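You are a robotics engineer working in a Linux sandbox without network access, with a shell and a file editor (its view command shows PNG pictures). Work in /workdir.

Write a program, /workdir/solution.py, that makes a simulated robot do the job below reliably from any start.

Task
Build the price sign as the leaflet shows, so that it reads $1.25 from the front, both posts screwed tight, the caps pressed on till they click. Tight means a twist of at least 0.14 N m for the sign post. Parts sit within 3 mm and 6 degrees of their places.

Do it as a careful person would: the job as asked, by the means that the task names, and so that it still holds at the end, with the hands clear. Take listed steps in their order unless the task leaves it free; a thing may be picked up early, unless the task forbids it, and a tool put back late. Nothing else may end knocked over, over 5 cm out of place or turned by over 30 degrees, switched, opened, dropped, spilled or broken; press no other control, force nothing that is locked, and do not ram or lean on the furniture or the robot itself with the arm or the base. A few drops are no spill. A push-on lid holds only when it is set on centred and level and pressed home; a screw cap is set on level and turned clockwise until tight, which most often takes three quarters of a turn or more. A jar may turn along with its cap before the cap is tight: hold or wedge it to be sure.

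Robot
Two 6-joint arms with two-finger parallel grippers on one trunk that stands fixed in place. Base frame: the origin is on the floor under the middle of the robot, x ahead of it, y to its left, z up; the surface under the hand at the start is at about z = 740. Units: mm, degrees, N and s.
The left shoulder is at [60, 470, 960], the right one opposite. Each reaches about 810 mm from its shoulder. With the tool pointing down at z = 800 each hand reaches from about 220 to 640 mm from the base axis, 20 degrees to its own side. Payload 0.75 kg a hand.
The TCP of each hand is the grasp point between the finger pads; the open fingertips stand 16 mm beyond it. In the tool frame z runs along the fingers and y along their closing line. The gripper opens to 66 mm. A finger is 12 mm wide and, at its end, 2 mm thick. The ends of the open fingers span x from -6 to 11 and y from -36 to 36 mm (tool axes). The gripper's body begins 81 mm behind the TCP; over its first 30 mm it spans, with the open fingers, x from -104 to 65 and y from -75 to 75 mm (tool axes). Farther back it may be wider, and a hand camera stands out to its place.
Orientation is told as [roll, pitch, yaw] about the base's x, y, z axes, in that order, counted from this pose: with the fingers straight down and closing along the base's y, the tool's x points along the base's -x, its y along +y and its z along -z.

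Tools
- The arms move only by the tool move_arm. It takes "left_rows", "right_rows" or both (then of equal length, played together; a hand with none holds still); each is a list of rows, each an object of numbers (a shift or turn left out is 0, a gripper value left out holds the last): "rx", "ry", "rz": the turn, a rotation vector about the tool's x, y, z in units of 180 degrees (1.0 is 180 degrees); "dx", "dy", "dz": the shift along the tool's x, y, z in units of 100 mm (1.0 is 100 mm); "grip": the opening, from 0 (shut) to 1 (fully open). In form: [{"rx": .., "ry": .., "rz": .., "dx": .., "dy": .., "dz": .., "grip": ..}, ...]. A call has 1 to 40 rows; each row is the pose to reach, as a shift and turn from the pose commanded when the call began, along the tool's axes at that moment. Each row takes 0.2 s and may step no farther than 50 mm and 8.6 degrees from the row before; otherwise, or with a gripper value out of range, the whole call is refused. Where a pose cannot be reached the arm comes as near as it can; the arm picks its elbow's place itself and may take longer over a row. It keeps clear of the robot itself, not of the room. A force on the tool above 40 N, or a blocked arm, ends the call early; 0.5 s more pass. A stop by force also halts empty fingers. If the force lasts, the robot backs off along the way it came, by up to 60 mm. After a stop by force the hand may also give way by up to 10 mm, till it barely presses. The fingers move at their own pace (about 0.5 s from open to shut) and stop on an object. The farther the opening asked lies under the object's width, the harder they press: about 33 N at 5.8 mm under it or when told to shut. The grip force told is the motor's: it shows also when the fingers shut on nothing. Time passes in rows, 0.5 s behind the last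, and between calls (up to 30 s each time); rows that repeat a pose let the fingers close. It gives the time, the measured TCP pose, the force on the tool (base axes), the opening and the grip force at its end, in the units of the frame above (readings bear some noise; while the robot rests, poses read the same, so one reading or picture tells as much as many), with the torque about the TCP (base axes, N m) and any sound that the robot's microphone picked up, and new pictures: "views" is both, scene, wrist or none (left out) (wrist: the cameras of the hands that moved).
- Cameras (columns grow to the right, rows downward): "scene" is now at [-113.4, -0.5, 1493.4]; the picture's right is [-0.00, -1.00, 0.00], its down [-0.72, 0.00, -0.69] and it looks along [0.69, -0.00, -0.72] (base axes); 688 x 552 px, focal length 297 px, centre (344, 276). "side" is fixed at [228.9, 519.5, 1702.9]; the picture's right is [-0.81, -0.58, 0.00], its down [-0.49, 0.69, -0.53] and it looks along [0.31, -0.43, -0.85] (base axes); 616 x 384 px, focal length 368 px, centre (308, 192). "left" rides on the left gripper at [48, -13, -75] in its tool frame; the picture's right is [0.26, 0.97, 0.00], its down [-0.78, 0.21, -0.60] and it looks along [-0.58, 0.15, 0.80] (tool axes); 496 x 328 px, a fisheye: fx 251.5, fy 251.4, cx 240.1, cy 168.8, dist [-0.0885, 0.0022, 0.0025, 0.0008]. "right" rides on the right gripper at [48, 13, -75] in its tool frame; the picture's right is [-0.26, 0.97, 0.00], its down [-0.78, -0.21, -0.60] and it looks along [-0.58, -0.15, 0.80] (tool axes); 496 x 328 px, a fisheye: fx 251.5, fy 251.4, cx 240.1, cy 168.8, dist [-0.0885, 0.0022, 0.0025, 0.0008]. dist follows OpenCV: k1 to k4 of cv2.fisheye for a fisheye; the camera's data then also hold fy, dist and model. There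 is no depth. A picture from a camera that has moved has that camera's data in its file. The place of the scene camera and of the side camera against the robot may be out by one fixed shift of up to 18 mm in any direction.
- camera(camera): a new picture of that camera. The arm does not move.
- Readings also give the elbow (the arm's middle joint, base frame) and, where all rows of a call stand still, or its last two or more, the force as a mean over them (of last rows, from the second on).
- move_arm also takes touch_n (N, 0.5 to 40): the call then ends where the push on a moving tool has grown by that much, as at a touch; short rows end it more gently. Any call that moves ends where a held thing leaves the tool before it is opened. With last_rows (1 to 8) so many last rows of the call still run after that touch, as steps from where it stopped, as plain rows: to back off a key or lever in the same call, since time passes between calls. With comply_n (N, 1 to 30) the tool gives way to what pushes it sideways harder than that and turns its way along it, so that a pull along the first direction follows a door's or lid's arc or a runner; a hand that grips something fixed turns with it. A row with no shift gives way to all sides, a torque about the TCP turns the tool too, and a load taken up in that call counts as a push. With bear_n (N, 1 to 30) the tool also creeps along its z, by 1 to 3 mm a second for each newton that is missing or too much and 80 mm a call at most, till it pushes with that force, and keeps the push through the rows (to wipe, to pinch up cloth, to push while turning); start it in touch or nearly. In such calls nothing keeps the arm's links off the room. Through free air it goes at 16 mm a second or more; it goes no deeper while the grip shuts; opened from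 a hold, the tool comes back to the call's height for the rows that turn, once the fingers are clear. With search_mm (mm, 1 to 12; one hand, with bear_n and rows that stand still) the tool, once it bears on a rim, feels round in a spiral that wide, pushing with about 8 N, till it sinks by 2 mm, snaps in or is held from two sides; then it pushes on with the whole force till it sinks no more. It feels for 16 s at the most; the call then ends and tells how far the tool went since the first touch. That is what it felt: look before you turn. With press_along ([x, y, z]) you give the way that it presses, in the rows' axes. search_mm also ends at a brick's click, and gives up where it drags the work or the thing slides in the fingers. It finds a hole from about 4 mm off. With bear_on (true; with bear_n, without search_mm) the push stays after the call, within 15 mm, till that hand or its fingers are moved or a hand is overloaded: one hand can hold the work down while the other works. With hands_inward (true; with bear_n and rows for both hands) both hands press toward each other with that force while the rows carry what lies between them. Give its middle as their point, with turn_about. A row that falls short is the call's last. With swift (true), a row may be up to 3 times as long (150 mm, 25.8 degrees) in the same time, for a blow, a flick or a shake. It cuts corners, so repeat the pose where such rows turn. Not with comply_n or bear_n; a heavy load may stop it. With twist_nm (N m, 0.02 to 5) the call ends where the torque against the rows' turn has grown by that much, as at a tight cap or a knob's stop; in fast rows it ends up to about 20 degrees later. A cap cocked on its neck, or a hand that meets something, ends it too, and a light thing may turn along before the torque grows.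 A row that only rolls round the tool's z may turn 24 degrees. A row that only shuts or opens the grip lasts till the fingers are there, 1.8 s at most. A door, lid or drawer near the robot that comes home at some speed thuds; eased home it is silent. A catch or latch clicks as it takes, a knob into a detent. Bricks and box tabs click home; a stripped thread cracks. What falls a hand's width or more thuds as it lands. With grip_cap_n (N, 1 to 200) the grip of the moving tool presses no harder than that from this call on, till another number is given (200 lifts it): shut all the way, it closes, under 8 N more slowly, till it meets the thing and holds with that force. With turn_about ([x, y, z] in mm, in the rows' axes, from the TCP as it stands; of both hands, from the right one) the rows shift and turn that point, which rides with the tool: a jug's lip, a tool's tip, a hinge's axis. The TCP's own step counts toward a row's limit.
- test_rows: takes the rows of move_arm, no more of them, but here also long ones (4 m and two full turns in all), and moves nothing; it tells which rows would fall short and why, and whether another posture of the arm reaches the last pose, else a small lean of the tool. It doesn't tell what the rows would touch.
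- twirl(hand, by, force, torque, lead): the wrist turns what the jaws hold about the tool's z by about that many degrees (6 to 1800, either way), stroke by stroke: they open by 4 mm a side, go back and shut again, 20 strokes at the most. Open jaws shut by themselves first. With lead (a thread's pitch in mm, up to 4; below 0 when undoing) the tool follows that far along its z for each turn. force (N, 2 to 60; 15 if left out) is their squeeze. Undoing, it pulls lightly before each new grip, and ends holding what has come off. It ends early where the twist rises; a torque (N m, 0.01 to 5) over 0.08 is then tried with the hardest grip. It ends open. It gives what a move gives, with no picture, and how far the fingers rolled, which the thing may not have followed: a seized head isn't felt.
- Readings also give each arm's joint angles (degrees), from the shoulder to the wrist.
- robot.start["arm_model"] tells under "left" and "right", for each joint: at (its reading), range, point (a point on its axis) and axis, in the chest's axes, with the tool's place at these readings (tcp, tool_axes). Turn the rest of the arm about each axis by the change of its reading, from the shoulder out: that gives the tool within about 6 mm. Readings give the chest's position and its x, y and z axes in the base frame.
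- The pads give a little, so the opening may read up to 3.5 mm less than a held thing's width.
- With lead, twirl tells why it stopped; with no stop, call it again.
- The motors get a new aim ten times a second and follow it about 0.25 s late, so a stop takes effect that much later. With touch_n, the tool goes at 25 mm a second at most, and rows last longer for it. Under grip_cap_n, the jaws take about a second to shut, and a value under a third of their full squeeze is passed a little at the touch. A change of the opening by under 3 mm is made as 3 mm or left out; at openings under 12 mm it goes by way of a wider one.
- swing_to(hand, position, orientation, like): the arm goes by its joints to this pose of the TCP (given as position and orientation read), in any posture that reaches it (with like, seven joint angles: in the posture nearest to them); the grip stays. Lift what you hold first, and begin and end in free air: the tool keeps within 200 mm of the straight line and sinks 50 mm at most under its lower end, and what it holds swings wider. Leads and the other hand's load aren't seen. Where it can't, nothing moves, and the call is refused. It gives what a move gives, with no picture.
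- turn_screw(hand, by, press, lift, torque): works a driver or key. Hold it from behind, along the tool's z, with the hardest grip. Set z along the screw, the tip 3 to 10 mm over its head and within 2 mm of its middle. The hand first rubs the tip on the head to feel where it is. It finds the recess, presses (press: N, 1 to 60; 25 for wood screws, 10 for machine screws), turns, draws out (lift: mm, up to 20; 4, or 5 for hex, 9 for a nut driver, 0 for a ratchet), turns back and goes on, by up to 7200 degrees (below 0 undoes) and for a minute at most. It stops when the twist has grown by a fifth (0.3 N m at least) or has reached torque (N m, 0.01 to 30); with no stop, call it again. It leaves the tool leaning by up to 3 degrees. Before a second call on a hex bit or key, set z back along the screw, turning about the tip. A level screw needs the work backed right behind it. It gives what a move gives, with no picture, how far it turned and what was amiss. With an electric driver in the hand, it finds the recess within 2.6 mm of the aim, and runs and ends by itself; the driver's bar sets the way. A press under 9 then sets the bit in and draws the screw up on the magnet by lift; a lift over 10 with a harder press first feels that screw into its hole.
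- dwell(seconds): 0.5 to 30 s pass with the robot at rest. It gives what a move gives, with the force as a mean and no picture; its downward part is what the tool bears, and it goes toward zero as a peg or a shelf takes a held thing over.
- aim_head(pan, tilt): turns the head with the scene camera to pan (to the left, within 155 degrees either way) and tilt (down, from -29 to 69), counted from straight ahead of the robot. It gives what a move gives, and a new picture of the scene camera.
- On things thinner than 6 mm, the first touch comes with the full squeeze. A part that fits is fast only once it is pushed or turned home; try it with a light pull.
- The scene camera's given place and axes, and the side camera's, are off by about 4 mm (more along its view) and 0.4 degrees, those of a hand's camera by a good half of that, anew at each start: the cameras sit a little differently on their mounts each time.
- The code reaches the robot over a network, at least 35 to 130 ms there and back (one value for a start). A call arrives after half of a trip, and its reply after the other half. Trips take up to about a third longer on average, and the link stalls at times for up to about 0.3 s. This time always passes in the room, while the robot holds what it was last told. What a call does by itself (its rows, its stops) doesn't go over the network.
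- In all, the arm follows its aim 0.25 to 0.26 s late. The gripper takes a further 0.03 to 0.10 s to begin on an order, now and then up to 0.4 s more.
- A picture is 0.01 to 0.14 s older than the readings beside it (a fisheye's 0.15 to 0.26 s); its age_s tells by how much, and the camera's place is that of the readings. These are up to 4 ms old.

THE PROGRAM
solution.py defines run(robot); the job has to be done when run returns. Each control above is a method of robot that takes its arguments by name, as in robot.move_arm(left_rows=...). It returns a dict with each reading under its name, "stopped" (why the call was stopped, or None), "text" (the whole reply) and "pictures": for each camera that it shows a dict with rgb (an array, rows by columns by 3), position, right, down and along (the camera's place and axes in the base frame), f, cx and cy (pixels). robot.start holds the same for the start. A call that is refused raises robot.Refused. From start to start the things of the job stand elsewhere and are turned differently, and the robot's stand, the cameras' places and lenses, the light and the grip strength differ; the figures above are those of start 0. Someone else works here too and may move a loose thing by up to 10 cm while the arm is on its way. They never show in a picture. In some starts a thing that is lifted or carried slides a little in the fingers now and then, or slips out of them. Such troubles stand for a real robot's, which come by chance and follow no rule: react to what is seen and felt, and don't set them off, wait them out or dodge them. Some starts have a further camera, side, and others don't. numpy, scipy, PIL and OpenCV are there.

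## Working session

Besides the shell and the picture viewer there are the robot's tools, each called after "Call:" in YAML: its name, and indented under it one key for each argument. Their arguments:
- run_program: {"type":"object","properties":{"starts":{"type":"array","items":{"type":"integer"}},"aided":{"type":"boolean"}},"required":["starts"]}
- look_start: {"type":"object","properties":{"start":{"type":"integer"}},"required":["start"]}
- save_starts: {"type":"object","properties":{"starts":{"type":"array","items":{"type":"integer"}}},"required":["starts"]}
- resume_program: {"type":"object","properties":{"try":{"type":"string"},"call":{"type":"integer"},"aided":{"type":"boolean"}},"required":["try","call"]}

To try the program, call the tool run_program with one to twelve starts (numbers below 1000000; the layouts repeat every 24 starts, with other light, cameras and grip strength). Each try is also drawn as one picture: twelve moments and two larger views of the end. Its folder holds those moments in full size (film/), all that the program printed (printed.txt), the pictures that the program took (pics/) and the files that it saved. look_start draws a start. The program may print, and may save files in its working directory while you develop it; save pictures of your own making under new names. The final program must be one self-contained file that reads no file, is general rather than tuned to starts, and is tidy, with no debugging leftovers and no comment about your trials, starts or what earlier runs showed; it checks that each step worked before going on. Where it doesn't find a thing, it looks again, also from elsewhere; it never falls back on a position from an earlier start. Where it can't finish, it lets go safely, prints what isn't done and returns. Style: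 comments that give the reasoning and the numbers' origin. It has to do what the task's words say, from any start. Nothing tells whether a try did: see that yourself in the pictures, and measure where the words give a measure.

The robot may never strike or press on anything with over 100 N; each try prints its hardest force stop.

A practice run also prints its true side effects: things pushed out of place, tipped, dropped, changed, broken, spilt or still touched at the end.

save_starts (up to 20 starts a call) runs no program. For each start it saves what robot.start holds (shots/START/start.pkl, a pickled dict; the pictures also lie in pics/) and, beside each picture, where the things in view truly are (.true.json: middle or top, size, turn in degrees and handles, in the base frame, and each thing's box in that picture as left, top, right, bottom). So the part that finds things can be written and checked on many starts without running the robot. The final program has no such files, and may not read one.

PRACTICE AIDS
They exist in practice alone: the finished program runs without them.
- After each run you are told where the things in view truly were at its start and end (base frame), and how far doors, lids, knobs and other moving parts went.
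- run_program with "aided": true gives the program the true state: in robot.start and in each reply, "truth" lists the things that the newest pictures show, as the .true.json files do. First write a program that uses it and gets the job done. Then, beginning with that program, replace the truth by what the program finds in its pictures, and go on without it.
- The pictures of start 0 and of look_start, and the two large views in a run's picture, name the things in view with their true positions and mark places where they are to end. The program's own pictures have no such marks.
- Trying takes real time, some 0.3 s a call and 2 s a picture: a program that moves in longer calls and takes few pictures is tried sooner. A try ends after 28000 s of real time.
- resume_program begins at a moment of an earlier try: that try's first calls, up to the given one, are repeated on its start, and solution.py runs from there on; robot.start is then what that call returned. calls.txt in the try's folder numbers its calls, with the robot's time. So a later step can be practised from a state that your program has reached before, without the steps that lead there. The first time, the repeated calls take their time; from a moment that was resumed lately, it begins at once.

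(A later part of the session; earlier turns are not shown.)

```bash
cd /workdir && cat src/a_geom.py src/b_shapes.py src/c_view.py
```

```text
import itertools

import cv2
import numpy as np
from scipy.spatial import ConvexHull
from scipy.spatial.transform import Rotation

# ---------------------------------------------------------------------------
# Poses and the arms' kinematics. Lengths are mm, angles degrees, poses 4 x 4.
# ---------------------------------------------------------------------------

HANDS = ("left", "right")
OTHER = {"left": "right", "right": "left"}
TABLE = 740.0
DOWN = np.diag([-1.0, 1.0, -1.0])  # the tool's axes at orientation [0, 0, 0]
UP = np.array([0.0, 0.0, 1.0])

# Link lengths: robot.start["arm_model"] turned back to zero readings.
SHOULDER = {"left": np.array([60.0, 470.0, 960.0]), "right": np.array([60.0, -470.0, 960.0])}
ROLL_SIGN = {"left": -1.0, "right": 1.0}
UPPER_ARM = np.array([59.6, 0.0, 300.0])
FOREARM = 300.0
WRIST_TO_TCP = 199.8


def rot_x(a):
    c, s = np.cos(np.radians(a)), np.sin(np.radians(a))
    return np.array([[1, 0, 0], [0, c, -s], [0, s, c]])


def rot_y(a):
    c, s = np.cos(np.radians(a)), np.sin(np.radians(a))
    return np.array([[c, 0, s], [0, 1, 0], [-s, 0, c]])


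def rot_z(a):
    c, s = np.cos(np.radians(a)), np.sin(np.radians(a))
    return np.array([[c, -s, 0], [s, c, 0], [0, 0, 1]])


def turn(vector):
    return cv2.Rodrigues(np.radians(np.asarray(vector, float)))[0]


def turn_of(R):
    skew = np.array([R[2, 1] - R[1, 2], R[0, 2] - R[2, 0], R[1, 0] - R[0, 1]]) / 2
    sine, cosine = np.linalg.norm(skew), (np.trace(R) - 1) / 2
    if cosine < -0.9:
        return Rotation.from_matrix(R).as_rotvec(degrees=True)
    return np.degrees(skew * (np.arctan2(sine, cosine) / sine if sine > 1e-9 else 1.0))


def pose(p=(0, 0, 0), R=None):
    T = np.eye(4)
    T[:3, 3] = p
    if R is not None:
        T[:3, :3] = R
    return T


def nudge(x):
    """The pose of a shift x[:3] and a turn x[3:]."""
    return pose(x[:3], turn(x[3:]))


def gap(A, B):
    """Shift and turn from A to B, in A's axes."""
    D = inverse(A) @ B
    return np.r_[D[:3, 3], turn_of(D[:3, :3])]


def inverse(T):
    return pose(-T[:3, :3].T @ T[:3, 3], T[:3, :3].T)


def carry(T, points):
    return np.asarray(points, float) @ T[:3, :3].T + T[:3, 3]


def shifted(T, by):
    return pose(T[:3, 3] + by, T[:3, :3])


def between(A, B, share):
    return A @ nudge(gap(A, B) * share)


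def standing(x, y, yaw=0.0, z=TABLE):
    return pose((x, y, z), rot_z(yaw))


def yaw_of(T):
    return np.degrees(np.arctan2(T[1, 0], T[0, 0]))


def lean_of(T):
    return np.degrees(np.arccos(np.clip(T[2, 2], -1, 1)))


def wrap(angle, period=360.0):
    return (angle + period / 2) % period - period / 2


def unit(v):
    v = np.asarray(v, float)
    return v / np.maximum(np.linalg.norm(v, axis=-1, keepdims=True), 1e-12)


def length(v):
    return np.linalg.norm(v, axis=-1)


def tool_axes(yaw=0.0, pitch=0.0):
    """Fingers down and turned by yaw, then tipped about their closing line to point along yaw."""
    return rot_z(yaw) @ rot_y(-pitch) @ DOWN


def links(hand, q):
    """The poses of the upper arm, the forearm and the tool at the six joint angles q."""
    s = ROLL_SIGN[hand]
    upper = pose(SHOULDER[hand], rot_z(s * q[0]) @ rot_y(q[1]))
    fore = upper @ pose(UPPER_ARM, rot_y(q[2]) @ rot_z(s * q[3]))
    return upper, fore, fore @ pose(UP * FOREARM, rot_y(q[4]) @ rot_z(s * q[5])) @ pose(UP * WRIST_TO_TCP)


def forward(hand, q):
    return links(hand, q)[2]


def jacobian(hand, q):
    """The tool's shift and turn, in its own axes, for a degree of each joint."""
    s, (upper, fore, tool) = ROLL_SIGN[hand], links(hand, q)
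    wrist = carry(fore, UP * FOREARM)
    axes = np.array([s * UP, upper[:3, 1], upper[:3, 1], s * fore[:3, 2], fore[:3, 1], s * tool[:3, 2]])
    levers = tool[:3, 3] - np.array([upper[:3, 3], upper[:3, 3], fore[:3, 3], wrist, wrist, wrist])
    return np.c_[np.radians(np.cross(axes, levers)) @ tool[:3, :3], axes @ tool[:3, :3]].T


def joints(hand, T):
    """Joint angles for a tool pose (elbow up, wrist bent down), or None beyond reach."""
    s = ROLL_SIGN[hand]
    w = T[:3, 3] - T[:3, 2] * WRIST_TO_TCP - SHOULDER[hand]
    upper, crank = length(UPPER_ARM), np.arctan2(UPPER_ARM[0], UPPER_ARM[2])
    cosine = (w @ w - upper ** 2 - FOREARM ** 2) / (2 * upper * FOREARM)
    if abs(cosine) >= 1:
        return None
    bend = np.arccos(cosine)
    swing = np.degrees(np.arctan2(w[1], w[0]))
    shoulder = np.degrees(np.arctan2(np.hypot(w[0], w[1]), w[2]) - crank
                          - np.arctan2(FOREARM * np.sin(bend), upper + FOREARM * cosine))
    elbow = np.degrees(bend + crank)
    M = (rot_z(swing) @ rot_y(shoulder + elbow)).T @ T[:3, :3]
    return np.array([s * swing, shoulder, elbow, s * np.degrees(np.arctan2(M[1, 2], M[0, 2])),
                     np.degrees(np.arccos(np.clip(M[2, 2], -1, 1))),
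                     s * np.degrees(np.arctan2(M[2, 1], -M[2, 0]))])


def read_pose(reply, hand):
    R = Rotation.from_euler("xyz", reply[hand + "_orientation"], degrees=True).as_matrix() @ DOWN
    return pose(reply[hand + "_position"], R)


# ---------------------------------------------------------------------------
# Shapes: the edges that a thing shows and the solids with which it hides others.
# ---------------------------------------------------------------------------

BLUE, YELLOW, RED, DARK, WHITE, CHROME, SLATE = range(7)
EDGE_STEP = 2.0


class Shape:
    """Edge samples (point, tangent, the normals of the two faces, stuff, is a hole's rim),
    upright round bodies, whose outline depends on the viewpoint, and the solids that hide and collide."""

    def __init__(self):
        self.edges = np.zeros((0, 14))
        self.rounds = np.zeros((0, 7))  # x, y, radius, z, the normal's radial and z part, stuff
        self.hulls = []
        self.drums = []
        self.skin = np.zeros((0, 3))  # points on the solids

    def _add(self, points, tangents, first, second, stuff, hole=False):
        n = len(points)
        parts = [np.broadcast_to(v, (n, 3)) for v in (points, tangents, first, second)]
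        self.edges = np.vstack([self.edges, np.hstack(parts + [np.tile([stuff, hole], (n, 1))])])

    def line(self, a, b, first, second, stuff, hole=False):
        a, b = np.array(a, float), np.array(b, float)
        n = max(1, int(length(b - a) / EDGE_STEP) - 1)
        shares = (np.arange(n) + 1) / (n + 1)
        self._add(a + shares[:, None] * (b - a), unit(b - a), unit(first), unit(second), stuff, hole)

    def rim(self, x, y, z, radius, facing, stuff, hole=False):
        a = np.linspace(0, 2 * np.pi, max(16, int(2 * np.pi * radius / EDGE_STEP)), endpoint=False)
        out = np.c_[np.cos(a), np.sin(a), 0 * a]
        self._add(out * radius + (x, y, z), np.cross(UP, out), UP * facing, -out if hole else out, stuff, hole)

    def box(self, low, high, stuff):
        corners, axes = np.array([low, high], float), np.eye(3)
        for i, j, k in ((0, 1, 2), (1, 2, 0), (2, 0, 1)):
            for u, v in itertools.product((0, 1), repeat=2):
                ends = corners.copy()
                ends[:, j], ends[:, k] = corners[u, j], corners[v, k]
                self.line(*ends, axes[j] * (2 * u - 1), axes[k] * (2 * v - 1), stuff)
        return self.block(*corners.T)

    def block(self, xs, ys, zs, step=6.0):
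        return self.solid(list(itertools.product(xs, ys, zs)), step)

    def solid(self, corners, step=6.0):
        hull = ConvexHull(corners)
        self.hulls.append(np.unique(hull.equations.round(6), axis=0))
        pairs = {tuple(sorted(pair)) for face in hull.simplices for pair in itertools.combinations(face, 2)}
        for a, b in hull.points[np.array(sorted(pairs))]:
            self._cover(np.linspace(a, b, int(length(b - a) / step) + 2))
        return self

    def pillar(self, x, y, radius, low, high):
        self.drums.append((x, y, radius, low, high))
        self._cover([(x + radius * np.cos(a), y + radius * np.sin(a), z) for a in np.arange(12) * np.pi / 6
                     for z in np.linspace(low, high, int((high - low) / 8) + 2)])
        return self

    def _cover(self, points):
        self.skin = np.unique(np.vstack([self.skin, points]).round(3), axis=0)
        self.low, self.high = self.skin.min(0), self.skin.max(0)

    def slot(self, x, y, z, long, wide, stuff):
        for s in (-1, 1):
            self.line((x - long / 2, y + s * wide / 2, z), (x + long / 2, y + s * wide / 2, z),
                      UP, (0, -s, 0), stuff, True)
            self.line((x + s * long / 2, y - wide / 2, z), (x + s * long / 2, y + wide / 2, z),
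                      UP, (-s, 0, 0), stuff, True)

    def lathe(self, x, y, profile, stuff):
        """A smooth round surface through the (radius, z) points of profile, listed upward."""
        profile = np.array(profile, float)
        along = unit(np.gradient(profile, axis=0))
        n = len(profile)
        self.rounds = np.vstack([self.rounds, np.c_[np.tile([x, y], (n, 1)), profile, along[:, 1], -along[:, 0],
                                                    np.full(n, stuff)]])

    def drum(self, x, y, radius, low, high, stuff):
        heights = np.linspace(low, high, max(4, int((high - low) / EDGE_STEP) + 1))[1:-1]
        self.lathe(x, y, [(radius, z) for z in heights], stuff)
        self.rim(x, y, low, radius, -1, stuff)
        self.rim(x, y, high, radius, 1, stuff)
        return self.pillar(x, y, radius, low, high)

    def plate(self, outline, thick, stuff):
        """A card standing in the x-z plane; outline runs anticlockwise seen from the front (-y)."""
        points = np.array([(x, 0, z) for x, z in outline], float)
        half = np.array([0, thick / 2, 0])
        for a, b in zip(points, np.roll(points, -1, axis=0)):
            out = np.array([b[2] - a[2], 0, a[0] - b[0]])
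            for s in (-1, 1):
                self.line(a + s * half, b + s * half, (0, s, 0), out, stuff)
        return self

    def seen_from(self, eye):
        """Edges facing the eye: points, tangents, outward directions, stuff, kind (0 outline, 1 crease, 2 hole)."""
        P, T, A, B = (self.edges[:, i:i + 3] for i in (0, 3, 6, 9))
        sight = unit(eye - P)
        a, b = np.sum(A * sight, 1), np.sum(B * sight, 1)
        hole = self.edges[:, 13] > 0
        keep = np.where(hole, a > 0.15, np.maximum(a, b) > 0.02)
        kind = np.where(hole, 2, np.minimum(a, b) > 0.02)
        # Across a crease or a hole's rim "outward" points from the first face to the second.
        out = np.where((kind == 0)[:, None], A + B, B - A * (kind == 1)[:, None])
        found = [np.c_[P, T, out, self.edges[:, 12], kind][keep]]
        x, y, radius, z, radial, rising, stuff = self.rounds.T
        far, bearing = np.hypot(eye[0] - x, eye[1] - y), np.arctan2(eye[1] - y, eye[0] - x)
        cosine = (radial * radius + rising * (z - eye[2])) / np.maximum(radial * far, 1e-6)
        for s in (-1, 1):
            angle = bearing + s * np.arccos(np.clip(cosine, -1, 1))
            P = np.c_[x + radius * np.cos(angle), y + radius * np.sin(angle), z]
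            N = np.c_[radial * np.cos(angle), radial * np.sin(angle), rising]
            found.append(np.c_[P, unit(np.cross(N, eye - P)), N, stuff, 0 * z][np.abs(cosine) < 1])
        return np.vstack(found)

    def hides(self, eye, points, grow):
        """Which of the points lie behind or in a solid that is grown by so many mm."""
        ray = points - eye
        ray = np.where(np.abs(ray) < 1e-9, 1e-9, ray)
        hidden = np.zeros(len(points), bool)
        for faces in self.hulls:
            rate = ray @ faces[:, :3].T
            t = (grow - faces[:, :3] @ eye - faces[:, 3]) / np.where(rate == 0, 1e-12, rate)
            enter, leave = np.where(rate < 0, t, -np.inf).max(1), np.where(rate < 0, np.inf, t).min(1)
            hidden |= (enter < np.minimum(leave, 1)) & (leave > 0)
        for x, y, radius, low, high in self.drums:
            offset = eye[:2] - (x, y)
            a, b = np.sum(ray[:, :2] ** 2, 1), ray[:, :2] @ offset
            square = b * b - a * (offset @ offset - (radius + grow) ** 2)
            root = np.sqrt(np.maximum(square, 0))
            t = np.stack([(low - grow - eye[2]) / ray[:, 2], (high + grow - eye[2]) / ray[:, 2]])
            enter, leave = np.maximum(t.min(0), (-b - root) / a), np.minimum(t.max(0), (-b + root) / a)
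            hidden |= (square > 0) & (enter < np.minimum(leave, 1)) & (leave > 0)
        return hidden

    def distance(self, points, far):
        """A lower bound of the points' least distance from the solids, at most far."""
        points = points[np.all((points > self.low - far) & (points < self.high + far), 1)]
        if not len(points):
            return far
        found = [(points @ faces[:, :3].T + faces[:, 3]).max(1).min() for faces in self.hulls]
        for x, y, radius, low, high in self.drums:
            found.append(np.maximum(length(points[:, :2] - (x, y)) - radius,
                                    np.abs(points[:, 2] - (low + high) / 2) - (high - low) / 2).min())
        return min(far, *found)


def clearance(ours, theirs, far):
    """The least distance, at most far, between two lists of (shape, pose)."""
    if not ours or not theirs:
        return far
    centres = np.array([carry(T, (shape.low + shape.high) / 2) for shape, T in theirs])
    radii = np.array([length(shape.high - shape.low) / 2 for shape, _ in theirs])
    for shape, T in ours:
        back = inverse(T)
        outside = np.maximum(np.maximum(shape.low - carry(back, centres), carry(back, centres) - shape.high), 0)
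        for i in np.flatnonzero(length(outside) - radii < far):
            other, there = theirs[i][0], back @ theirs[i][1]
            far = min(shape.distance(carry(there, other.skin), far), other.distance(carry(inverse(there), shape.skin), far))
            if far <= 0:
                return far
    return far


# ---------------------------------------------------------------------------
# Pictures, and fitting shapes to the edges in them.
# ---------------------------------------------------------------------------

def ramp(value, low, high):
    return np.clip((value - low) / (high - low), 0.0, 1.0)


def traits(rgb):
    """For each stuff a number that is high on it; ratios, so that the light's strength drops out."""
    r, g, b = rgb[..., 0], rgb[..., 1], rgb[..., 2]
    blue = (b - r) / (b + r + 20)
    dark = -np.log((r + g + b) / 3 + 12)
    return np.stack([blue, (np.minimum(r, g) - b) / (g + b + 20), (r - np.maximum(g, b)) / (r + g + 20),
                     dark, np.log(np.minimum(r, b) + 12), 0 * r, blue + 0.3 * dark], -1)


class View:
    """One picture with its lens."""

    def __init__(self, picture):
        self.rgb = np.asarray(picture["rgb"], np.float32)
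        self.height, self.width = self.rgb.shape[:2]
        self.smooth = cv2.GaussianBlur(self.rgb, (0, 0), 0.6)
        self.f = np.array([picture["f"], picture.get("fy", picture["f"])])
        self.dist = picture.get("dist")
        self.centre = np.array([picture["cx"], picture["cy"]]) - (0.5 if self.dist is None else 0.0)
        u, _, v = np.linalg.svd(np.array([picture["right"], picture["down"], picture["along"]], float).T)
        self.given = pose(picture["position"], u @ v)
        self.usable = np.zeros((self.height, self.width), bool)
        self.usable[3:-3, 3:-3] = True
        if self.dist is not None:
            rows, columns = np.mgrid[:self.height, :self.width]
            self.usable &= np.hypot(columns - self.centre[0], rows - self.centre[1]) < 245  # the image circle

    def _bent(self, angle):
        return angle * np.polyval(np.r_[self.dist[::-1], 1.0], angle * angle)

    def project(self, P):
        if self.dist is None:
            return P[..., :2] / np.maximum(P[..., 2:], 1e-3) * self.f + self.centre
        radius = np.maximum(length(P[..., :2]), 1e-9)
        angle = np.minimum(np.arctan2(radius, P[..., 2]), 1.5)
        return P[..., :2] * (self._bent(angle) / radius)[..., None] * self.f + self.centre

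    def rays(self, pixels):
        d = (np.asarray(pixels, float) - self.centre) / self.f
        if self.dist is None:
            return unit(np.concatenate([d, np.ones_like(d[..., :1])], -1))
        angles = np.linspace(0, 1.5, 600)
        angle = np.interp(length(d), self._bent(angles), angles)[..., None]
        return np.concatenate([unit(d) * np.sin(angle), np.cos(angle)], -1)

    def sees(self, pixels):
        u, v = np.round(pixels).astype(int).T
        inside = (u >= 0) & (u < self.width) & (v >= 0) & (v < self.height)
        return inside & self.usable[np.clip(v, 0, self.height - 1), np.clip(u, 0, self.width - 1)]

    def sample(self, image, pixels):
        pixels = pixels.astype(np.float32)
        return cv2.remap(image, pixels[..., 0], pixels[..., 1], cv2.INTER_LINEAR, borderMode=cv2.BORDER_REPLICATE)


class Outline:
    """The edge samples of one shape as a view should show them, and the edges found across each."""

    def __init__(self, view, shape, place, hiders=(), spacing=3.0):
        """place and the hiders' places are poses in the camera's frame."""
        self.view = view
        found = shape.seen_from(inverse(place)[:3, 3])
        P = carry(place, found[:, :3])
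        pixels = view.project(P)
        keep = (P[:, 2] > 5) & view.sees(pixels)
        for other, where in ((shape, place), *hiders):
            back = inverse(where)
            keep[keep] = ~other.hides(back[:3, 3], carry(back, P[keep]), -0.25 if other is shape else 0.4)
        along = view.project(P + found[:, 3:6] @ place[:3, :3].T * 0.1) - pixels
        keep &= length(along) * 10 * length(P) / view.f[0] > 0.2  # an edge seen end-on has no direction
        # One sample to a cell, as close neighbours tell the same.
        index = np.flatnonzero(keep)
        index = index[np.argsort(found[index, 10], kind="stable")]
        cells = np.floor(pixels[index] / spacing).astype(int)
        index = index[np.unique(cells[:, 0] * 4096 + cells[:, 1], return_index=True)[1]]
        found, P, self.pixels, along = found[index], P[index], pixels[index], unit(along[index])
        normal = np.c_[along[:, 1], -along[:, 0]]
        outward = view.project(P + found[:, 6:9] @ place[:3, :3].T * 0.1) - self.pixels
        self.normal = normal * np.where(np.sum(normal * outward, 1) < 0, -1, 1)[:, None]
        self.points, self.stuff, self.kind = found[:, :3], found[:, 9].astype(int), found[:, 10].astype(int)
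        # Pixels along the normal for each mm and degree that the shape moves in its own axes.
        slope = np.stack([np.sum((view.project(P + axis * 0.1) - self.pixels) * self.normal, 1) * 10
                          for axis in place[:3, :3].T], 1)
        self.slope = np.c_[slope, np.radians(np.cross(self.points, slope))]

    def search(self, reach):
        """For each sample the four likeliest edges within reach pixels: offsets and weights."""
        n, view = len(self.pixels), self.view
        self.offsets, self.weights = np.zeros((n, 4)), np.zeros((n, 4))
        if not n:
            return self
        steps = np.arange(-reach - 2.5, reach + 2.6, 0.5)
        line = self.pixels[:, None] + steps[None, :, None] * self.normal[:, None]
        side = (self.normal[:, ::-1] * (1, -1))[:, None]
        colour = sum(view.sample(view.smooth, line + k * side) for k in (-1.2, 0, 1.2)) / 3
        rise = length(colour[:, 2:] - colour[:, :-2]) / np.sqrt(3)
        before, middle, after = rise[:, 2:-4], rise[:, 3:-3], rise[:, 4:-2]
        inner, outer = colour[:, 1:-7], colour[:, 7:-1]
        curve = np.minimum(before - 2 * middle + after, -1e-6)
        offsets = steps[4:-4] + np.clip((before - after) / (4 * curve), -0.25, 0.25)
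        weights = ramp(middle / np.sqrt((inner + outer).mean(2) / 2 + 25), 0.12, 0.7)
        weights *= (middle >= before) & (middle > after) & view.sees(line[:, 4:-4].reshape(-1, 2)).reshape(n, -1)
        weights *= self._agreement(inner, outer)
        best = np.argsort(-weights, axis=1)[:, :4]
        self.offsets, self.weights = np.take_along_axis(offsets, best, 1), np.take_along_axis(weights, best, 1)
        return self

    def found(self):
        """The share of the samples that lie on an edge; creases, which the light may hide, count less."""
        counts = np.where(self.kind == 0, 1.0, 0.2)
        hit = ramp((self.weights * (np.abs(self.offsets) < 1.0)).max(1), 0.05, 0.25)
        return float(hit @ counts / max(counts.sum(), 1.0))

    def _agreement(self, inner, outer):
        """How well the colours on both sides of an edge suit the sample's stuff and kind."""
        stuff, kind = self.stuff[:, None], self.kind[:, None]
        inside, outside = traits(inner), traits(outer)
        own_in, own_out = (np.take_along_axis(t, stuff[..., None], 2)[..., 0] for t in (inside, outside))
        # Per stuff: the trait's value from which it is that stuff, and its drop at a clear outline.
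        start = np.array([0.0, 0.25, 0.22, -5.0, 4.0, -9.0, -1.75])[stuff]
        width = np.array([0.12, 0.15, 0.12, 0.35, 0.4, 1.0, 0.12])[stuff]
        drop = np.array([0.12, 0.15, 0.12, 0.25, 0.2, 1.0, 0.1])[stuff]
        is_in, is_out = ramp(own_in, start, start + width), ramp(own_out, start, start + width)
        outline = np.where(stuff == CHROME, 0.7, is_in * (0.15 + 0.85 * ramp(own_in - own_out, 0.2 * drop, drop)))
        crease = 0.5 * is_in * is_out
        hole = is_in * ramp(outside[..., DARK] - inside[..., DARK], 0.05, 0.25)
        return np.choose(kind, [outline, crease, hole])


CLUTTER = 0.08  # the weight of "no edge of mine is here"
EDGE_NOISE = 0.9  # pixels; about twice an edge's scatter, as neighbouring samples err alike


def edge_likelihood(offsets, weights, moved, sigma):
    return weights * np.exp(-0.5 * ((offsets - moved[..., None]) / sigma) ** 2)


def settle(slope, offsets, weights, mean, spread, start, sigmas, noise):
    """Expectation-maximisation: the step x, drawn from (mean, spread), that puts the samples on edges.
    Gives x, its covariance and a score."""
    x, prior = start, np.linalg.inv(spread)
    for sigma in sigmas:
        like = edge_likelihood(offsets, weights, slope @ x, sigma)
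        share = like / (CLUTTER + like.sum(1, keepdims=True)) / max(noise, sigma) ** 2
        firmness = prior + (slope * share.sum(1)[:, None]).T @ slope
        x = np.linalg.solve(firmness, prior @ mean + slope.T @ (share * offsets).sum(1))
    like = edge_likelihood(offsets, weights, slope @ x, sigmas[-1])
    # Neighbouring samples are not independent, so the evidence is counted at a third.
    score = np.log1p(like.sum(1) / CLUTTER).sum() / 3 - 0.5 * (x - mean) @ prior @ (x - mean)
    return x, np.linalg.inv(firmness), score


def best_start(slope, offsets, weights, mean, spread, noise, tries=2500):
    """The best of many random steps from the prior, each of the most promising ones settled first."""
    rng = np.random.default_rng(0)
    steps = rng.standard_normal((tries, len(spread))) * rng.uniform(0.3, 1.3, (tries, 1))
    root = np.linalg.cholesky(spread)
    steps[0] = np.linalg.solve(root, -mean)
    penalty = 0.5 * np.sum(steps ** 2, 1)
    steps = mean + steps @ root.T
    few = rng.permutation(len(slope))[:160]
    like = edge_likelihood(offsets[few], weights[few], steps @ slope[few].T, 2.5).sum(2)
    scores = np.log1p(like / CLUTTER).sum(1) / 3 - penalty
    results = [settle(slope, offsets, weights, mean, spread, steps[i], (3, 2.5, 2, 1.5, 1.2, 1, 0.8, 0.8), noise)
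               for i in {0, *np.argsort(-scores)[:12]}]
    return max(results, key=lambda result: result[2])[0]
```

```bash
cd /workdir && cat src/d_hand.py src/e_parts.py src/f_belief.py
```

```text
# ---------------------------------------------------------------------------
# The gripper. A finger's points are (x, distance from its pad, z) in the tool's frame,
# triangulated from the hand cameras' pictures at several openings.
# ---------------------------------------------------------------------------

MOUNT = {"left": pose((48.0, -13.0, -75.0), rot_z(75.15) @ rot_x(-36.64)),
         "right": pose((48.0, 13.0, -75.0), rot_z(104.85) @ rot_x(-36.64))}
FULL_OPENING = 66.0
# Straight stretches of a finger's outline: from, to, outward direction.
FINGER_LINES = (((9.22, 3.52, 13.99), (17.89, 21.85, -28.78), (0.5, 0.7, 0.5)),
                ((9.57, 0.11, 16.99), (-0.41, 0.0, 16.71), (0.0, -1.0, 0.5)),
                ((-0.95, 0.0, 17.12), (-13.9, 3.59, -18.5), (-0.5, -1.0, 0.0)),
                ((-15.59, 4.06, -23.38), (-24.9, 6.68, -49.33), (-0.5, -1.0, 0.0)))
FINGER_BLADE = ((9.6, 0, 17), (-0.6, 0, 17), (9, 2.3, 17), (-0.6, 2.3, 17), (20, 26, -38), (-20, 26, -38),
                (21, 4, -40), (-33, 8, -72), (21, 6, -72), (21, 27, -72), (-33, 27, -72))
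FINGER_KNUCKLE = [(20 + 9.5 * np.cos(a), y, -51 + 9.5 * np.sin(a)) for a in np.arange(10) * np.pi / 5 for y in (5, 26)]


def finger_shape(side):
    shape, mirror = Shape(), np.array([1.0, side, 1.0])
    for a, b, out in FINGER_LINES:
        to_eye = unit(MOUNT["left"][:3, 3] * (1, 0, 1) - a)
        shape.line(a * mirror, b * mirror, (0.3 * unit(out) + to_eye) * mirror, (0.3 * unit(out) - to_eye) * mirror,
                   DARK)
    return shape


FINGER_OUTLINE = {side: finger_shape(side) for side in (-1, 1)}
FINGER_SOLID = {side: Shape().solid(np.array(FINGER_BLADE) * (1, side, 1), 8).solid(
    np.array(FINGER_KNUCKLE) * (1, side, 1), 12) for side in (-1, 1)}
# Behind the fingers: their bar, the motor, the bracket that stands out, and the wrist.
PALM_SOLID = (Shape().block((-25, 22), (-75, 75), (-111, -77), 12).block((-40, 20), (-20, 20), (-140, -85), 20)
              .block((-107, -40), (-26, 26), (-133, -92), 14).block((-32, 32), (-32, 32), (-228, -140), 20))
LENS_SOLID = Shape().block((-17, 17), (-17, 17), (-20, 8), 12)
UPPER_ARM_SOLID = Shape().block((-35, 35), (-45, 45), (-30, 330), 30).block((0, 90), (-50, 50), (265, 335), 30)
FOREARM_SOLID = Shape().block((-28, 28), (-36, 36), (0, FOREARM + 20), 20)


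def finger_solids(tool, opening):
    return [(FINGER_SOLID[side], tool @ pose((0, side * opening / 2, 0))) for side in (-1, 1)]


def hand_solids(hand, tool, opening):
    return finger_solids(tool, opening) + [(PALM_SOLID, tool), (LENS_SOLID, tool @ pose(MOUNT[hand][:3, 3]))]


def mask_fingers(view, mount, opening):
    """Takes the camera's own fingers, with a margin of about 3 pixels, out of the usable picture."""
    rows, columns = np.mgrid[0:view.height:2, 0:view.width:2]
    far = view.rays(np.c_[columns.ravel(), rows.ravel()] + 0.5) * 500
    hidden = np.zeros(len(far), bool)
    for shape, place in finger_solids(inverse(mount), opening):
        back = inverse(place)
        hidden |= shape.hides(back[:3, 3], carry(back, far), 0.3)
    hidden = cv2.dilate(hidden.reshape(rows.shape).astype(np.uint8), np.ones((3, 3), np.uint8))
    view.usable &= np.kron(hidden, np.ones((2, 2), np.uint8))[:view.height, :view.width] == 0


# ---------------------------------------------------------------------------
# The kit, measured from close pictures. A part's origin is the middle of its underside;
# x runs to the right of someone who reads the sign, y to its back, z up.
# ---------------------------------------------------------------------------

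BASE_TOP = 15.0
STUD_X, STUD_Y, STUD_TOP = 112.0, 7.5, 30.0
FOOT_SLOT_Y = -32.5
POST_FOOT, POST_SHOULDER, POST_TOP = 40.0, 114.0, 146.0
TILE_HEIGHT, TILE_THICK = 72.0, 6.0
SLOT_X = (-74.0, -33.0, 0.0, 33.0, 74.0)
PRICE = "$1.25"
RACK_PLACES = {(x, 0.0, 4.0): 20.0 if x == 78 else 36.0 for x in (-78.0, -26.0, 26.0, 78.0)}
RACK_PLACES.update({(x, 65.0, 36.0): 36.0 for x in (-52.0, 0.0, 52.0)})


def base_shape():
    shape = Shape().box((-132, -47.5, 0), (132, 47.5, BASE_TOP), BLUE)
    shape.slot(0, FOOT_SLOT_Y, BASE_TOP, 42.5, 5.5, BLUE)
    for x in (-STUD_X, STUD_X):
        shape.drum(x, STUD_Y, 3.8, BASE_TOP, STUD_TOP, CHROME)
    return shape


def rail_shape(height, half_wide, bore, slots):
    shape = Shape().box((-97.7, -half_wide, 0), (97.7, half_wide, height), DARK)
    for side in (-1, 1):
        shape.drum(side * STUD_X, 0, 12, 0, height, DARK).rim(side * STUD_X, 0, height, bore, 1, DARK, True)
        shape.block((side * 90, side * 108), (-8, 8), (0, height + 0.3))
    for x, long, wide in slots:
        shape.slot(x, 0, height, long, wide, DARK)
    return shape


def tile_shape(wide):
    return Shape().box((-wide / 2, -TILE_THICK / 2, 0), (wide / 2, TILE_THICK / 2, TILE_HEIGHT), YELLOW)


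def cap_shape():
    dome = [(10 * np.cos(a), 12 + 10 * np.sin(a)) for a in np.radians(np.arange(0, 91, 7.5))]
    shape = Shape()
    shape.lathe(0, 0, [(10, z) for z in (1.5, 4, 6.5, 9)] + dome, RED)
    shape.rim(0, 0, 0, 10, -1, RED)
    return shape.pillar(0, 0, 10, 0, 12).pillar(0, 0, 7, 12, 19)


def card_shape(top, tabs, tab_wide, tab_high, stuff):
    """top is the outline from the lower right corner round to the lower left one."""
    outline = list(top)
    shape = Shape().solid([(x, y, z) for x, z in top for y in (-2, 2)])
    for x in tabs:
        left, right = x - tab_wide / 2, x + tab_wide / 2
        outline += [(left, tab_high), (left, 0), (right, 0), (right, tab_high)]
        shape.block((left, right), (-2, 2), (0, tab_high))
    return shape.plate(outline, 4, stuff)


def mirrored(half):
    return list(half) + [(-x, z) for x, z in half[::-1] if x]


SHAPES = {
    "base": base_shape(),
    "post": Shape().drum(0, 0, 13, 0, POST_FOOT, CHROME).drum(0, 0, 6.3, POST_FOOT, POST_SHOULDER, CHROME)
    .drum(0, 0, 3.8, POST_SHOULDER, POST_TOP, CHROME),
    "tile rail": rail_shape(20, 10.5, 6.85, [(x, 37.2 if x else 21.3, 6.8) for x in SLOT_X]),
    "grooved rail": rail_shape(22, 10.8, 4.4, [(x, 32.8, 5.5) for x in (-50, 50)]),
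    "tile": tile_shape(36),
    "point tile": tile_shape(20),
    "cap": cap_shape(),
    "header card": card_shape(mirrored([(95, 11)] + [(x, 81 - 15 * (x / 95) ** 2) for x in (95, 76, 57, 38, 19, 0)]),
                              (-50, 50), 32, 11, RED),
    "foot card": card_shape(mirrored([(42, 10), (45, 13), (45, 42), (42, 45)]), (0,), 41.5, 10, WHITE),
    "rack": Shape().box((-109.8, -17.5, 0), (109.8, 17.5, 16.5), SLATE)
    .box((-109.8, 47.5, 0), (109.8, 82.5, 48.6), SLATE),
    "stand": Shape().box((-100, -40, 0), (100, 40, 16), SLATE),
}


# ---------------------------------------------------------------------------
# The belief: one Kalman filter over the arms' errors, the cameras' mounts and all parts' places.
# Every picture corrects them together, so a held part is known well against its target even
# though the arm itself is millimetres and degrees from where it reads.
# ---------------------------------------------------------------------------

def transfer(T):
    """The matrix that turns a small shift and turn of a frame into that of a frame at T in it."""
    R, arm = T[:3, :3].T, np.radians(np.cross(np.eye(3), T[:3, 3]).T)
    return np.block([[R, R @ arm], [np.zeros((3, 3)), R]])


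def sigmas(shift, angle):
    return np.r_[np.broadcast_to(shift, 3), np.broadcast_to(angle, 3)]


class Body:
    """A rigid thing whose place counts from its parent: another body, an arm, or the room (None)."""

    def __init__(self, kind, place, parent=None):
        self.kind, self.place, self.parent = kind, place, parent
        self.shape = SHAPES.get(kind)
        self.slots = None
        self.lost = False

    @property
    def pose(self):
        return self.place if self.parent is None else self.parent.pose @ self.place

    def slope(self, size):
        """How its pose, in its own axes, changes with the filter's state."""
        J = np.zeros((6, size)) if self.parent is None else transfer(self.place) @ self.parent.slope(size)
        J[:, self.slots] += np.eye(6)
        return J

    def correct(self, step):
        self.place = self.place @ nudge(step)

    def rides_on(self, other):
        return self is other or self.parent is other or isinstance(self.parent, Body) and self.parent.rides_on(other)


class Belief:
    def __init__(self):
        self.frames = []
        self.spread = np.zeros((0, 0))

    def add(self, frame, sigma):
        n = len(self.spread)
        frame.slots = slice(n, n + len(sigma))
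        self.spread = np.pad(self.spread, (0, len(sigma)))
        self.spread[frame.slots, frame.slots] = np.diag(np.square(sigma))
        self.frames.append(frame)
        return frame

    def slope(self, body, base=None):
        """How the body's pose against base changes with the state."""
        J = body.slope(len(self.spread))
        if base is not None:
            J = J - transfer(inverse(base.pose) @ body.pose) @ base.slope(len(self.spread))
        return J

    def doubt(self, body, base=None):
        J = self.slope(body, base)
        return J @ self.spread @ J.T

    def correct(self, step):
        for frame in self.frames:
            frame.correct(step[frame.slots])

    def rewrite(self, slots, rows, sigma):
        """The states in slots become rows @ state, with fresh noise."""
        F = np.eye(len(self.spread))
        F[slots] = rows
        self.spread = F @ self.spread @ F.T
        self.spread[slots, slots] += np.diag(np.square(sigma))

    def loosen(self, body, sigma):
        self.spread[body.slots, body.slots] += np.diag(np.square(sigma))

    def attach(self, body, parent, sigma=np.zeros(6)):
        """Hands the body to another parent where it is."""
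        rows = self.slope(body, parent)
        body.place, body.parent = body.pose if parent is None else inverse(parent.pose) @ body.pose, parent
        self.rewrite(body.slots, rows, sigma)

    def put(self, body, parent, place, sigma):
        """Forgets where the body was: it is at place on parent."""
        body.place, body.parent, body.lost = place, parent, False
        self.rewrite(body.slots, 0.0, sigma)

    def learn(self, rows, error, sigma):
        """A measurement: rows @ state is error, give or take sigma."""
        gain = self.spread @ rows.T @ np.linalg.inv(rows @ self.spread @ rows.T + np.diag(np.square(sigma)))
        self.spread -= gain @ rows @ self.spread
        self.spread = (self.spread + self.spread.T) / 2
        self.correct(gain @ error)

    def fit(self, view, camera, body, hiders, shape=None, needed=0.45):
        """Fits a body's edges to a picture. Gives the share of its outline that was found, or None if too
        little of it is in view; the belief changes only if that share is as large as needed."""
        shape, back = shape or body.shape, inverse(camera.pose)
        place = start = back @ body.pose
        hiders = [(solid, back @ where) for solid, where in hiders]
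        outline = Outline(view, shape, place, hiders)
        if len(outline.pixels) < 14:
            return None
        J = self.slope(body, camera)
        # The shapes are good to about 0.1 mm, which no number of pictures improves.
        prior = J @ self.spread @ J.T + np.diag(sigmas(0.1, 0.08) ** 2)
        wander = np.sqrt(np.sum(outline.slope @ prior * outline.slope, 1))
        reach = int(np.clip(3 * np.percentile(wander, 90) + 2, 4, 60))
        for reach in (reach, min(reach, 10), 4, 3)[0 if reach > 10 else 1:]:
            moved = gap(start, place)
            outline = Outline(view, shape, place, hiders).search(reach)
            if len(outline.pixels) < 10:
                return None
            data = outline.slope, outline.offsets, outline.weights
            first = best_start(*data, -moved, prior, EDGE_NOISE) if reach > 4 else np.zeros(6)
            step, after, _ = settle(*data, -moved, prior, first, (2, 1.4, 1, 0.8, 0.8), EDGE_NOISE)
            place = place @ nudge(step)
        self.outline = Outline(view, shape, place, hiders).search(3)
        share, moved = self.outline.found(), gap(start, place)
        firmness = np.linalg.inv(prior)
        self.surprise = np.sqrt(moved @ firmness @ moved)
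        if self.surprise > 7:
            return 0.0
        if share >= needed:
            gain = self.spread @ J.T @ firmness
            self.spread -= gain @ (prior - after) @ gain.T
            self.spread = (self.spread + self.spread.T) / 2
            self.correct(gain @ moved)
        return share
```

```bash
cd /workdir && cat src/g_arm.py src/h_room.py
```

```text
# ---------------------------------------------------------------------------
# The arms: where they truly are, and how to bring them somewhere.
# ---------------------------------------------------------------------------

# How far an arm is off its readings, from fitting pictures in many postures: joint offsets, their
# change with the angle (sine, cosine), the gears' play, the arm's foot, and the tool's seat.
PLAY = np.array([0.04, 0.04, 0.04, 0.22, 0.08, 0.26])
ARM_SIGMAS = np.r_[0.7, 0.7, 0.8, 1.5, 1.4, 1.6, np.full(12, 0.2), PLAY, sigmas(4.5, 0.2), sigmas(0.5, 0.2)]
# A moving joint trails its command by this many degrees (friction).
FRICTION = np.array([0.13, 0.74, 0.40, 0.10, 0.20, 0.16])
# The joints' ranges, less a reserve; the elbow and the wrist are kept off their straight postures.
LOWEST = np.array([-150.0, -95.0, 26.0, -168.0, 18.0, -168.0])
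HIGHEST = np.array([150.0, 67.0, 168.0, 168.0, 120.0, 168.0])


class Stuck(Exception):
    """A step did not work; the caller looks again and retries."""


def sag(hand, q):
    """What the command must differ from q to bear the arm's weight; fitted to moves in free air."""
    J = jacobian(hand, q)
    down = -forward(hand, q)[2, :3]
    levers = down @ (J[:3] + np.radians(np.cross(J[3:].T, -110 * UP)).T) * 57.3  # of the hand's middle, mm
    return np.array([0, -0.004, -0.0015, -0.012, -0.007, 0]) * levers + (0, 0.77, 0, 0, 0, 0)


class Arm:
    def __init__(self, hand):
        self.hand = hand
        self.errors = np.zeros(len(ARM_SIGMAS))
        self.q = self.command = self.opening = self.slots = self.camera = None
        self.offset = np.zeros(6)  # what sag() misses, learnt from the last moves
        self.held = None

    def bent(self, q):
        e, a = self.errors, np.radians(q)
        return q + e[:6] + e[6:12] * np.sin(a) + e[12:18] * np.cos(a) + e[18:24]

    def pose_at(self, q):
        foot = pose(SHOULDER[self.hand])
        return (foot @ nudge(self.errors[24:30]) @ inverse(foot) @ forward(self.hand, self.bent(q))
                @ nudge(self.errors[30:]))

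    def refresh(self):
        self.pose = self.pose_at(self.q)

    def slope(self, size):
        J, a = jacobian(self.hand, self.bent(self.q)), np.radians(self.q)
        rows = np.zeros((6, size))
        rows[:, self.slots] = np.c_[J, J * np.sin(a), J * np.cos(a), J,
                                    transfer(shifted(self.pose, -SHOULDER[self.hand])), np.eye(6)]
        return rows

    def correct(self, step):
        self.errors = self.errors + step
        self.refresh()

    def aim(self, T, rounds=2):
        """The joint readings at which the tool is truly at T, or None if that is out of reach."""
        read = T
        for _ in range(rounds):
            q = joints(self.hand, read)
            if q is None:
                return None
            read = read @ inverse(self.pose_at(q)) @ T
        return joints(self.hand, read)

    def solids(self, q=None, opening=None):
        q = self.q if q is None else q
        upper, fore, _ = links(self.hand, q)
        return (hand_solids(self.hand, self.pose_at(q), self.opening if opening is None else opening)
                + [(FOREARM_SOLID, fore), (UPPER_ARM_SOLID, upper)])


def reserve(q):
    """Degrees left to the nearest joint limit; below 0 if the posture is not to be used."""
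    return -1.0 if q is None else float(np.minimum(q - LOWEST, HIGHEST - q).min())


def row_of(start, T):
    return dict(zip(("dx", "dy", "dz", "rx", "ry", "rz"), (gap(start, T) / sigmas(100.0, 180.0)).tolist()))


class Rig:
    """The robot's controls, with the arms' state kept up to date."""

    def __init__(self, robot):
        self.robot, self.belief = robot, Belief()
        self.arms = {hand: Arm(hand) for hand in HANDS}
        self.left, self.right = self.arms.values()
        for arm in self.arms.values():
            self.belief.add(arm, ARM_SIGMAS)
            arm.camera = self.belief.add(Body("camera", MOUNT[arm.hand], arm), sigmas((1.6, 1.3, 2.8), 0.25))
        self.read(robot.start)

    def other(self, arm):
        return self.arms[OTHER[arm.hand]]

    def read(self, reply):
        self.reply = reply
        for arm in self.arms.values():
            q = joints(arm.hand, read_pose(reply, arm.hand))
            told = np.delete(reply[arm.hand + "_joint angles"], 2)
            if q is None or np.abs(q - told).max() > 3:
                q = told
            if arm.q is not None:
                # A joint that has moved may have crossed its play.
                kept = np.exp(-np.maximum(np.abs(q - arm.q) - 0.1, 0) / 1.0)
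                slots = slice(arm.slots.start + 18, arm.slots.start + 24)
                self.belief.rewrite(slots, np.eye(len(self.belief.spread))[slots] * kept[:, None],
                                    PLAY * np.sqrt(1 - kept ** 2))
                arm.errors[18:24] *= kept
            arm.q, arm.opening = q, reply[arm.hand + "_grip_width"]
            arm.refresh()
        return reply

    def call(self, name, **arguments):
        return self.read(getattr(self.robot, name)(**arguments))

    def swing(self, arm, q):
        """A move by the joints through free air; after it the commanded pose is known."""
        arm.command = T = forward(arm.hand, q + sag(arm.hand, q))
        self.call("swing_to", hand=arm.hand, position=T[:3, 3].tolist(), like=np.insert(q, 2, 0).tolist(),
                  orientation=Rotation.from_matrix(T[:3, :3] @ DOWN).as_euler("xyz", degrees=True).tolist())

    def play(self, arm, commands, opening=None, **options):
        """Sends commanded poses as rows. Gives why the call stopped, or None."""
        for first in range(0, len(commands), 40):
            part = commands[first:first + 40]
            rows = [row_of(arm.command, T) for T in part]
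            if opening is not None:
                rows[0]["grip"] = float(np.clip(opening / FULL_OPENING, 0, 1))
            reply = self.call("move_arm", **{arm.hand + "_rows": rows}, **options)
            arm.command = read_pose(reply, arm.hand) if reply["stopped"] else part[-1]
            if reply["stopped"]:
                return reply["stopped"]
        return None

    def follow(self, arm, path, speed, opening=None, **options):
        """Goes along joint postures at about speed mm/s, easing in and out. The command leads each joint
        by its sag and by its friction in the direction it moves, so that the arm arrives where asked."""
        hand, path = arm.hand, np.array([arm.q, *path])
        poses = [forward(hand, q) for q in path]
        steps = np.array([gap(A, B) for A, B in zip(poses, poses[1:])])
        # In rows of 0.2 s; a degree counts as 5 mm, which keeps the turns within the rows' limit.
        rows = np.r_[0, np.cumsum(np.maximum(length(steps[:, :3]), 5 * length(steps[:, 3:])) + 1e-6)] / (0.2 * speed)
        count = int(np.ceil(rows[-1] + min(rows[-1], 2.0)))
        ease = np.minimum(np.arange(count) + 1, np.arange(count, 0, -1)).clip(max=3)
        way = np.array([np.interp(np.cumsum(ease) / ease.sum() * rows[-1], rows, column) for column in path.T]).T
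        commanded = joints(hand, arm.command)
        lead = np.zeros(6) if commanded is None else commanded - arm.q - sag(hand, arm.q) - arm.offset
        lead, turned, commands, moving = np.clip(lead, -FRICTION, FRICTION), arm.q.copy(), [], np.zeros(6, bool)
        for q in way:
            moves = np.abs(q - turned) > 0.05
            lead, turned = np.where(moves, np.sign(q - turned) * FRICTION, lead), np.where(moves, q, turned)
            moving |= moves
            commands.append(forward(hand, q + sag(hand, q) + arm.offset + lead))
        stopped = self.play(arm, in_steps(arm.command, commands), opening, **options)
        miss = path[-1] - arm.q
        if not stopped and not options and np.abs(miss).max() < 2.0:
            # Half of a miss is the scatter of single moves, so only half is learnt.
            arm.offset = np.clip(arm.offset + 0.5 * miss * moving, -2.5, 2.5)
        return stopped

    def line(self, arm, goal, start=None, step=12.0):
        """Postures along the straight way to a true tool pose, or None if one is out of reach."""
        start = arm.pose if start is None else start
        way = gap(start, goal)
        count = int(max(length(way[:3]), 3 * length(way[3:])) / step) + 1
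        path = [arm.aim(between(start, goal, (i + 1) / count)) for i in range(count)]
        return None if any(reserve(q) < -6 or q is None for q in path) else path

    def slide(self, arm, goal, speed=60.0, opening=None, **options):
        path = self.line(arm, goal)
        if path is None:
            raise Stuck("a straight move is out of reach")
        return self.follow(arm, path, speed, opening, **options)

    def grip(self, arm, opening, **options):
        return self.play(arm, [arm.command] * 2, opening, **options)


def in_steps(start, commands):
    """The same commands, with rows put in between where a step would be too long for one."""
    rows = []
    for T in commands:
        way = gap(start, T)
        count = int(max(length(way[:3]) / 48, length(way[3:]) / 8.3)) + 1
        rows += [between(start, T, (i + 1) / count) for i in range(count)]
        start = T
    return rows


# ---------------------------------------------------------------------------
# The room: what is in the way, free paths, and looking.
# ---------------------------------------------------------------------------

# The robot's own deck, the wall on the left, and the leaflets that lean back behind the kit.
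FIXTURES = [(Shape().block((-400, 185), (-700, 700), (600, 835), 60), pose()),
            (Shape().block((-400, 1100), (725, 800), (600, 1600), 200), pose()),
            (Shape().solid([(x, y, z) for x, z in ((748, TABLE), (1000, TABLE), (880, 1015), (1000, 1015))
                            for y in (-280, 400)], 60), pose())]
NEIGHBOUR_KIT = Shape().block((270, 1000), (-330, 330), (0, 150), 60)  # in the tile rack's frame
POST_SURROUND = Shape().pillar(0, 0, 40, 0, POST_TOP + 10)
REST = {hand: joints(hand, pose((265, -ROLL_SIGN[hand] * 430, 1040), tool_axes())) for hand in HANDS}


class Room(Rig):
    def __init__(self, robot):
        super().__init__(robot)
        self.bodies = []

    def add(self, kind, place, sigma, parent=None):
        self.bodies.append(self.belief.add(Body(kind, place, parent), sigma))
        return self.bodies[-1]

    def all(self, *kinds):
        return [body for body in self.bodies if body.kind in kinds]

    def obstacles(self, arm, skip=(), wary=False, other_arm=True):
        """What the arm must not touch. Wary, it gives the standing posts, which tip easily, a wide berth."""
        found = FIXTURES + [(NEIGHBOUR_KIT, rack.pose) for rack in self.all("rack")]
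        for body in self.bodies:
            if body not in skip and not body.rides_on(arm) and (other_arm or not body.rides_on(self.other(arm))):
                loose_post = wary and body.kind == "post" and body.parent is None
                found.append((POST_SURROUND if loose_post else body.shape, body.pose))
        return found + self.other(arm).solids() if other_arm else found

    def room(self, arm, q, obstacles, far, opening=None, load=True):
        """The clearance of the arm, and of what it holds, in a posture."""
        solids = arm.solids(q, opening)
        if load and arm.held is not None:
            solids.append((arm.held.shape, arm.pose_at(q) @ arm.held.place))
        return clearance(solids, obstacles, min(far, above_table(solids)))

    def free(self, arm, path, obstacles, margin, ends):
        """Whether a path of postures keeps the margin; near its ends it may be as tight as they are."""
        points = np.array([forward(arm.hand, q)[:3, 3] for q in path])
        travel = np.r_[0, np.cumsum(length(np.diff(points, axis=0)) + 2 * np.abs(np.diff(path, axis=0)).max(1))]
        needed = np.minimum(margin, np.minimum(ends[0] + 0.1 * travel, ends[1] + 0.1 * (travel[-1] - travel)) - 2)
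        order = sorted(range(len(path)), key=lambda i: i % 4)
        return all(self.room(arm, path[i], obstacles, margin) >= needed[i] for i in order)

    def route(self, arm, goal, wary):
        """Postures from here to the goal, by way of postures that lift the hand as little as will do."""
        obstacles, margin = self.obstacles(arm, wary=wary), 35 if wary else 14
        ends = [self.room(arm, q, obstacles, margin) for q in (arm.q, goal)]
        if wary and min(ends) < 0:
            obstacles = self.obstacles(arm)
            ends = [self.room(arm, q, obstacles, margin) for q in (arm.q, goal)]
        lifts = (0, 40, 80, 130, 190, 260)
        starts, goals = ({lift: raised(arm.hand, q, lift) for lift in lifts} for q in (arm.q, goal))
        for first, second in sorted(itertools.product(lifts, lifts), key=sum):
            if starts[first] is not None and goals[second] is not None:
                path = joint_line(arm.hand, [arm.q, starts[first], goals[second], goal])
                if self.free(arm, path, obstacles, margin, ends):
                    return path[1:]
        return None

    def travel(self, arm, goal, opening=None):
        """Goes to a posture or a true tool pose by a free path."""
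        if goal is not None and np.ndim(goal) == 2:
            goal = arm.aim(goal)
        if goal is None:
            raise Stuck("a pose is out of reach")
        path = self.route(arm, goal, True) or self.route(arm, goal, False)
        other = self.other(arm)
        if path is None and np.abs(other.q - REST[other.hand]).max() > 5 and other.held is None:
            self.withdraw(other)
            path = self.route(arm, goal, True) or self.route(arm, goal, False)
        if path is None:
            raise Stuck("no free path for the %s arm" % arm.hand)
        stopped = self.follow(arm, path, 150 if arm.held else 200, opening)
        if stopped:
            raise Stuck("the %s arm was stopped: %s" % (arm.hand, stopped))

    def withdraw(self, arm):
        path = self.route(arm, REST[arm.hand], True) or self.route(arm, REST[arm.hand], False)
        if path is None or self.follow(arm, path, 200):
            raise Stuck("the %s arm could not withdraw" % arm.hand)

    def picture(self, arm):
        view = View(self.robot.camera(camera=arm.hand)["pictures"][arm.hand])
        mask_fingers(view, arm.camera.place, arm.opening)
        return view

    def hiders(self, camera, body):
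        found = [(other.shape, other.pose) for other in self.bodies if other is not body and not other.lost]
        for arm in self.arms.values():
            if arm is not camera.parent:
                found += [solid for solid in arm.solids() if solid[0] is not LENS_SOLID]
        return found + FIXTURES[:1]

    def look(self, *arms):
        """Takes a picture with each of these hands and fits all that they show.
        Gives for each body in view the best share of its outline that was found."""
        self.call("dwell", seconds=0.5)
        shares = {}
        for arm, view in [(arm, self.picture(arm)) for arm in arms]:
            for body, share in self.study(view, arm.camera).items():
                shares[body] = max(share, shares.get(body, 0.0))
        return shares

    def study(self, view, camera, far=480):
        back, shares = inverse(camera.pose), {}
        near = [body for body in self.bodies if not body.lost and length((back @ body.pose)[:3, 3]) < far]
        # Large, plain things first: once they have placed the camera, small ones are not mistaken.
        for body in sorted(near, key=lambda body: FITTING_ORDER.index(body.kind)):
            share = self.belief.fit(view, camera, body, self.hiders(camera, body))
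            if share is not None:
                shares[body] = share
        return shares

    def calibrate_camera(self, arm):
        """The open fingers show how the camera sits on the hand."""
        view = View(self.robot.camera(camera=arm.hand)["pictures"][arm.hand])
        fingers = Shape()
        fingers.edges = np.vstack([FINGER_OUTLINE[side].edges + np.eye(14)[1] * side * arm.opening / 2
                                   for side in (-1, 1)])
        hand = self.belief.add(Body("fingers", pose(), arm), np.zeros(6))
        self.belief.fit(view, arm.camera, hand, [], fingers)


FITTING_ORDER = ["base", "rack", "stand", "header card", "tile rail", "grooved rail", "foot card", "tile",
                 "point tile", "cap", "post"]


def above_table(solids):
    return min(np.min(shape.skin @ T[2, :3]) + T[2, 3] for shape, T in solids) - TABLE


def raised(hand, q, by):
    """The posture with the tool so much higher, and drawn in as far as the arm's reach requires."""
    T = forward(hand, q)
    inward = unit((SHOULDER[hand] - T[:3, 3] + T[:3, 2] * WRIST_TO_TCP) * (1, 1, 0))
    for share in (0, 0.25, 0.5, 1):
        lifted = joints(hand, shifted(T, by * (UP + share * inward))) if by else q
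        if lifted is not None and reserve(lifted) >= min(0, reserve(q)) and np.abs(lifted - q).max() < 100:
            return lifted
    return None


def joint_line(hand, corners):
    path = [corners[0]]
    for a, b in zip(corners, corners[1:]):
        span = np.abs(b - a) @ (9, 9, 7, 2.5, 3.5, 1.8)  # about how many mm the hand's far points move
        if span > 1e-6:
            path += list(np.linspace(a, b, int(span / 22) + 2)[1:])
    return path if len(path) > 1 else path * 2
```

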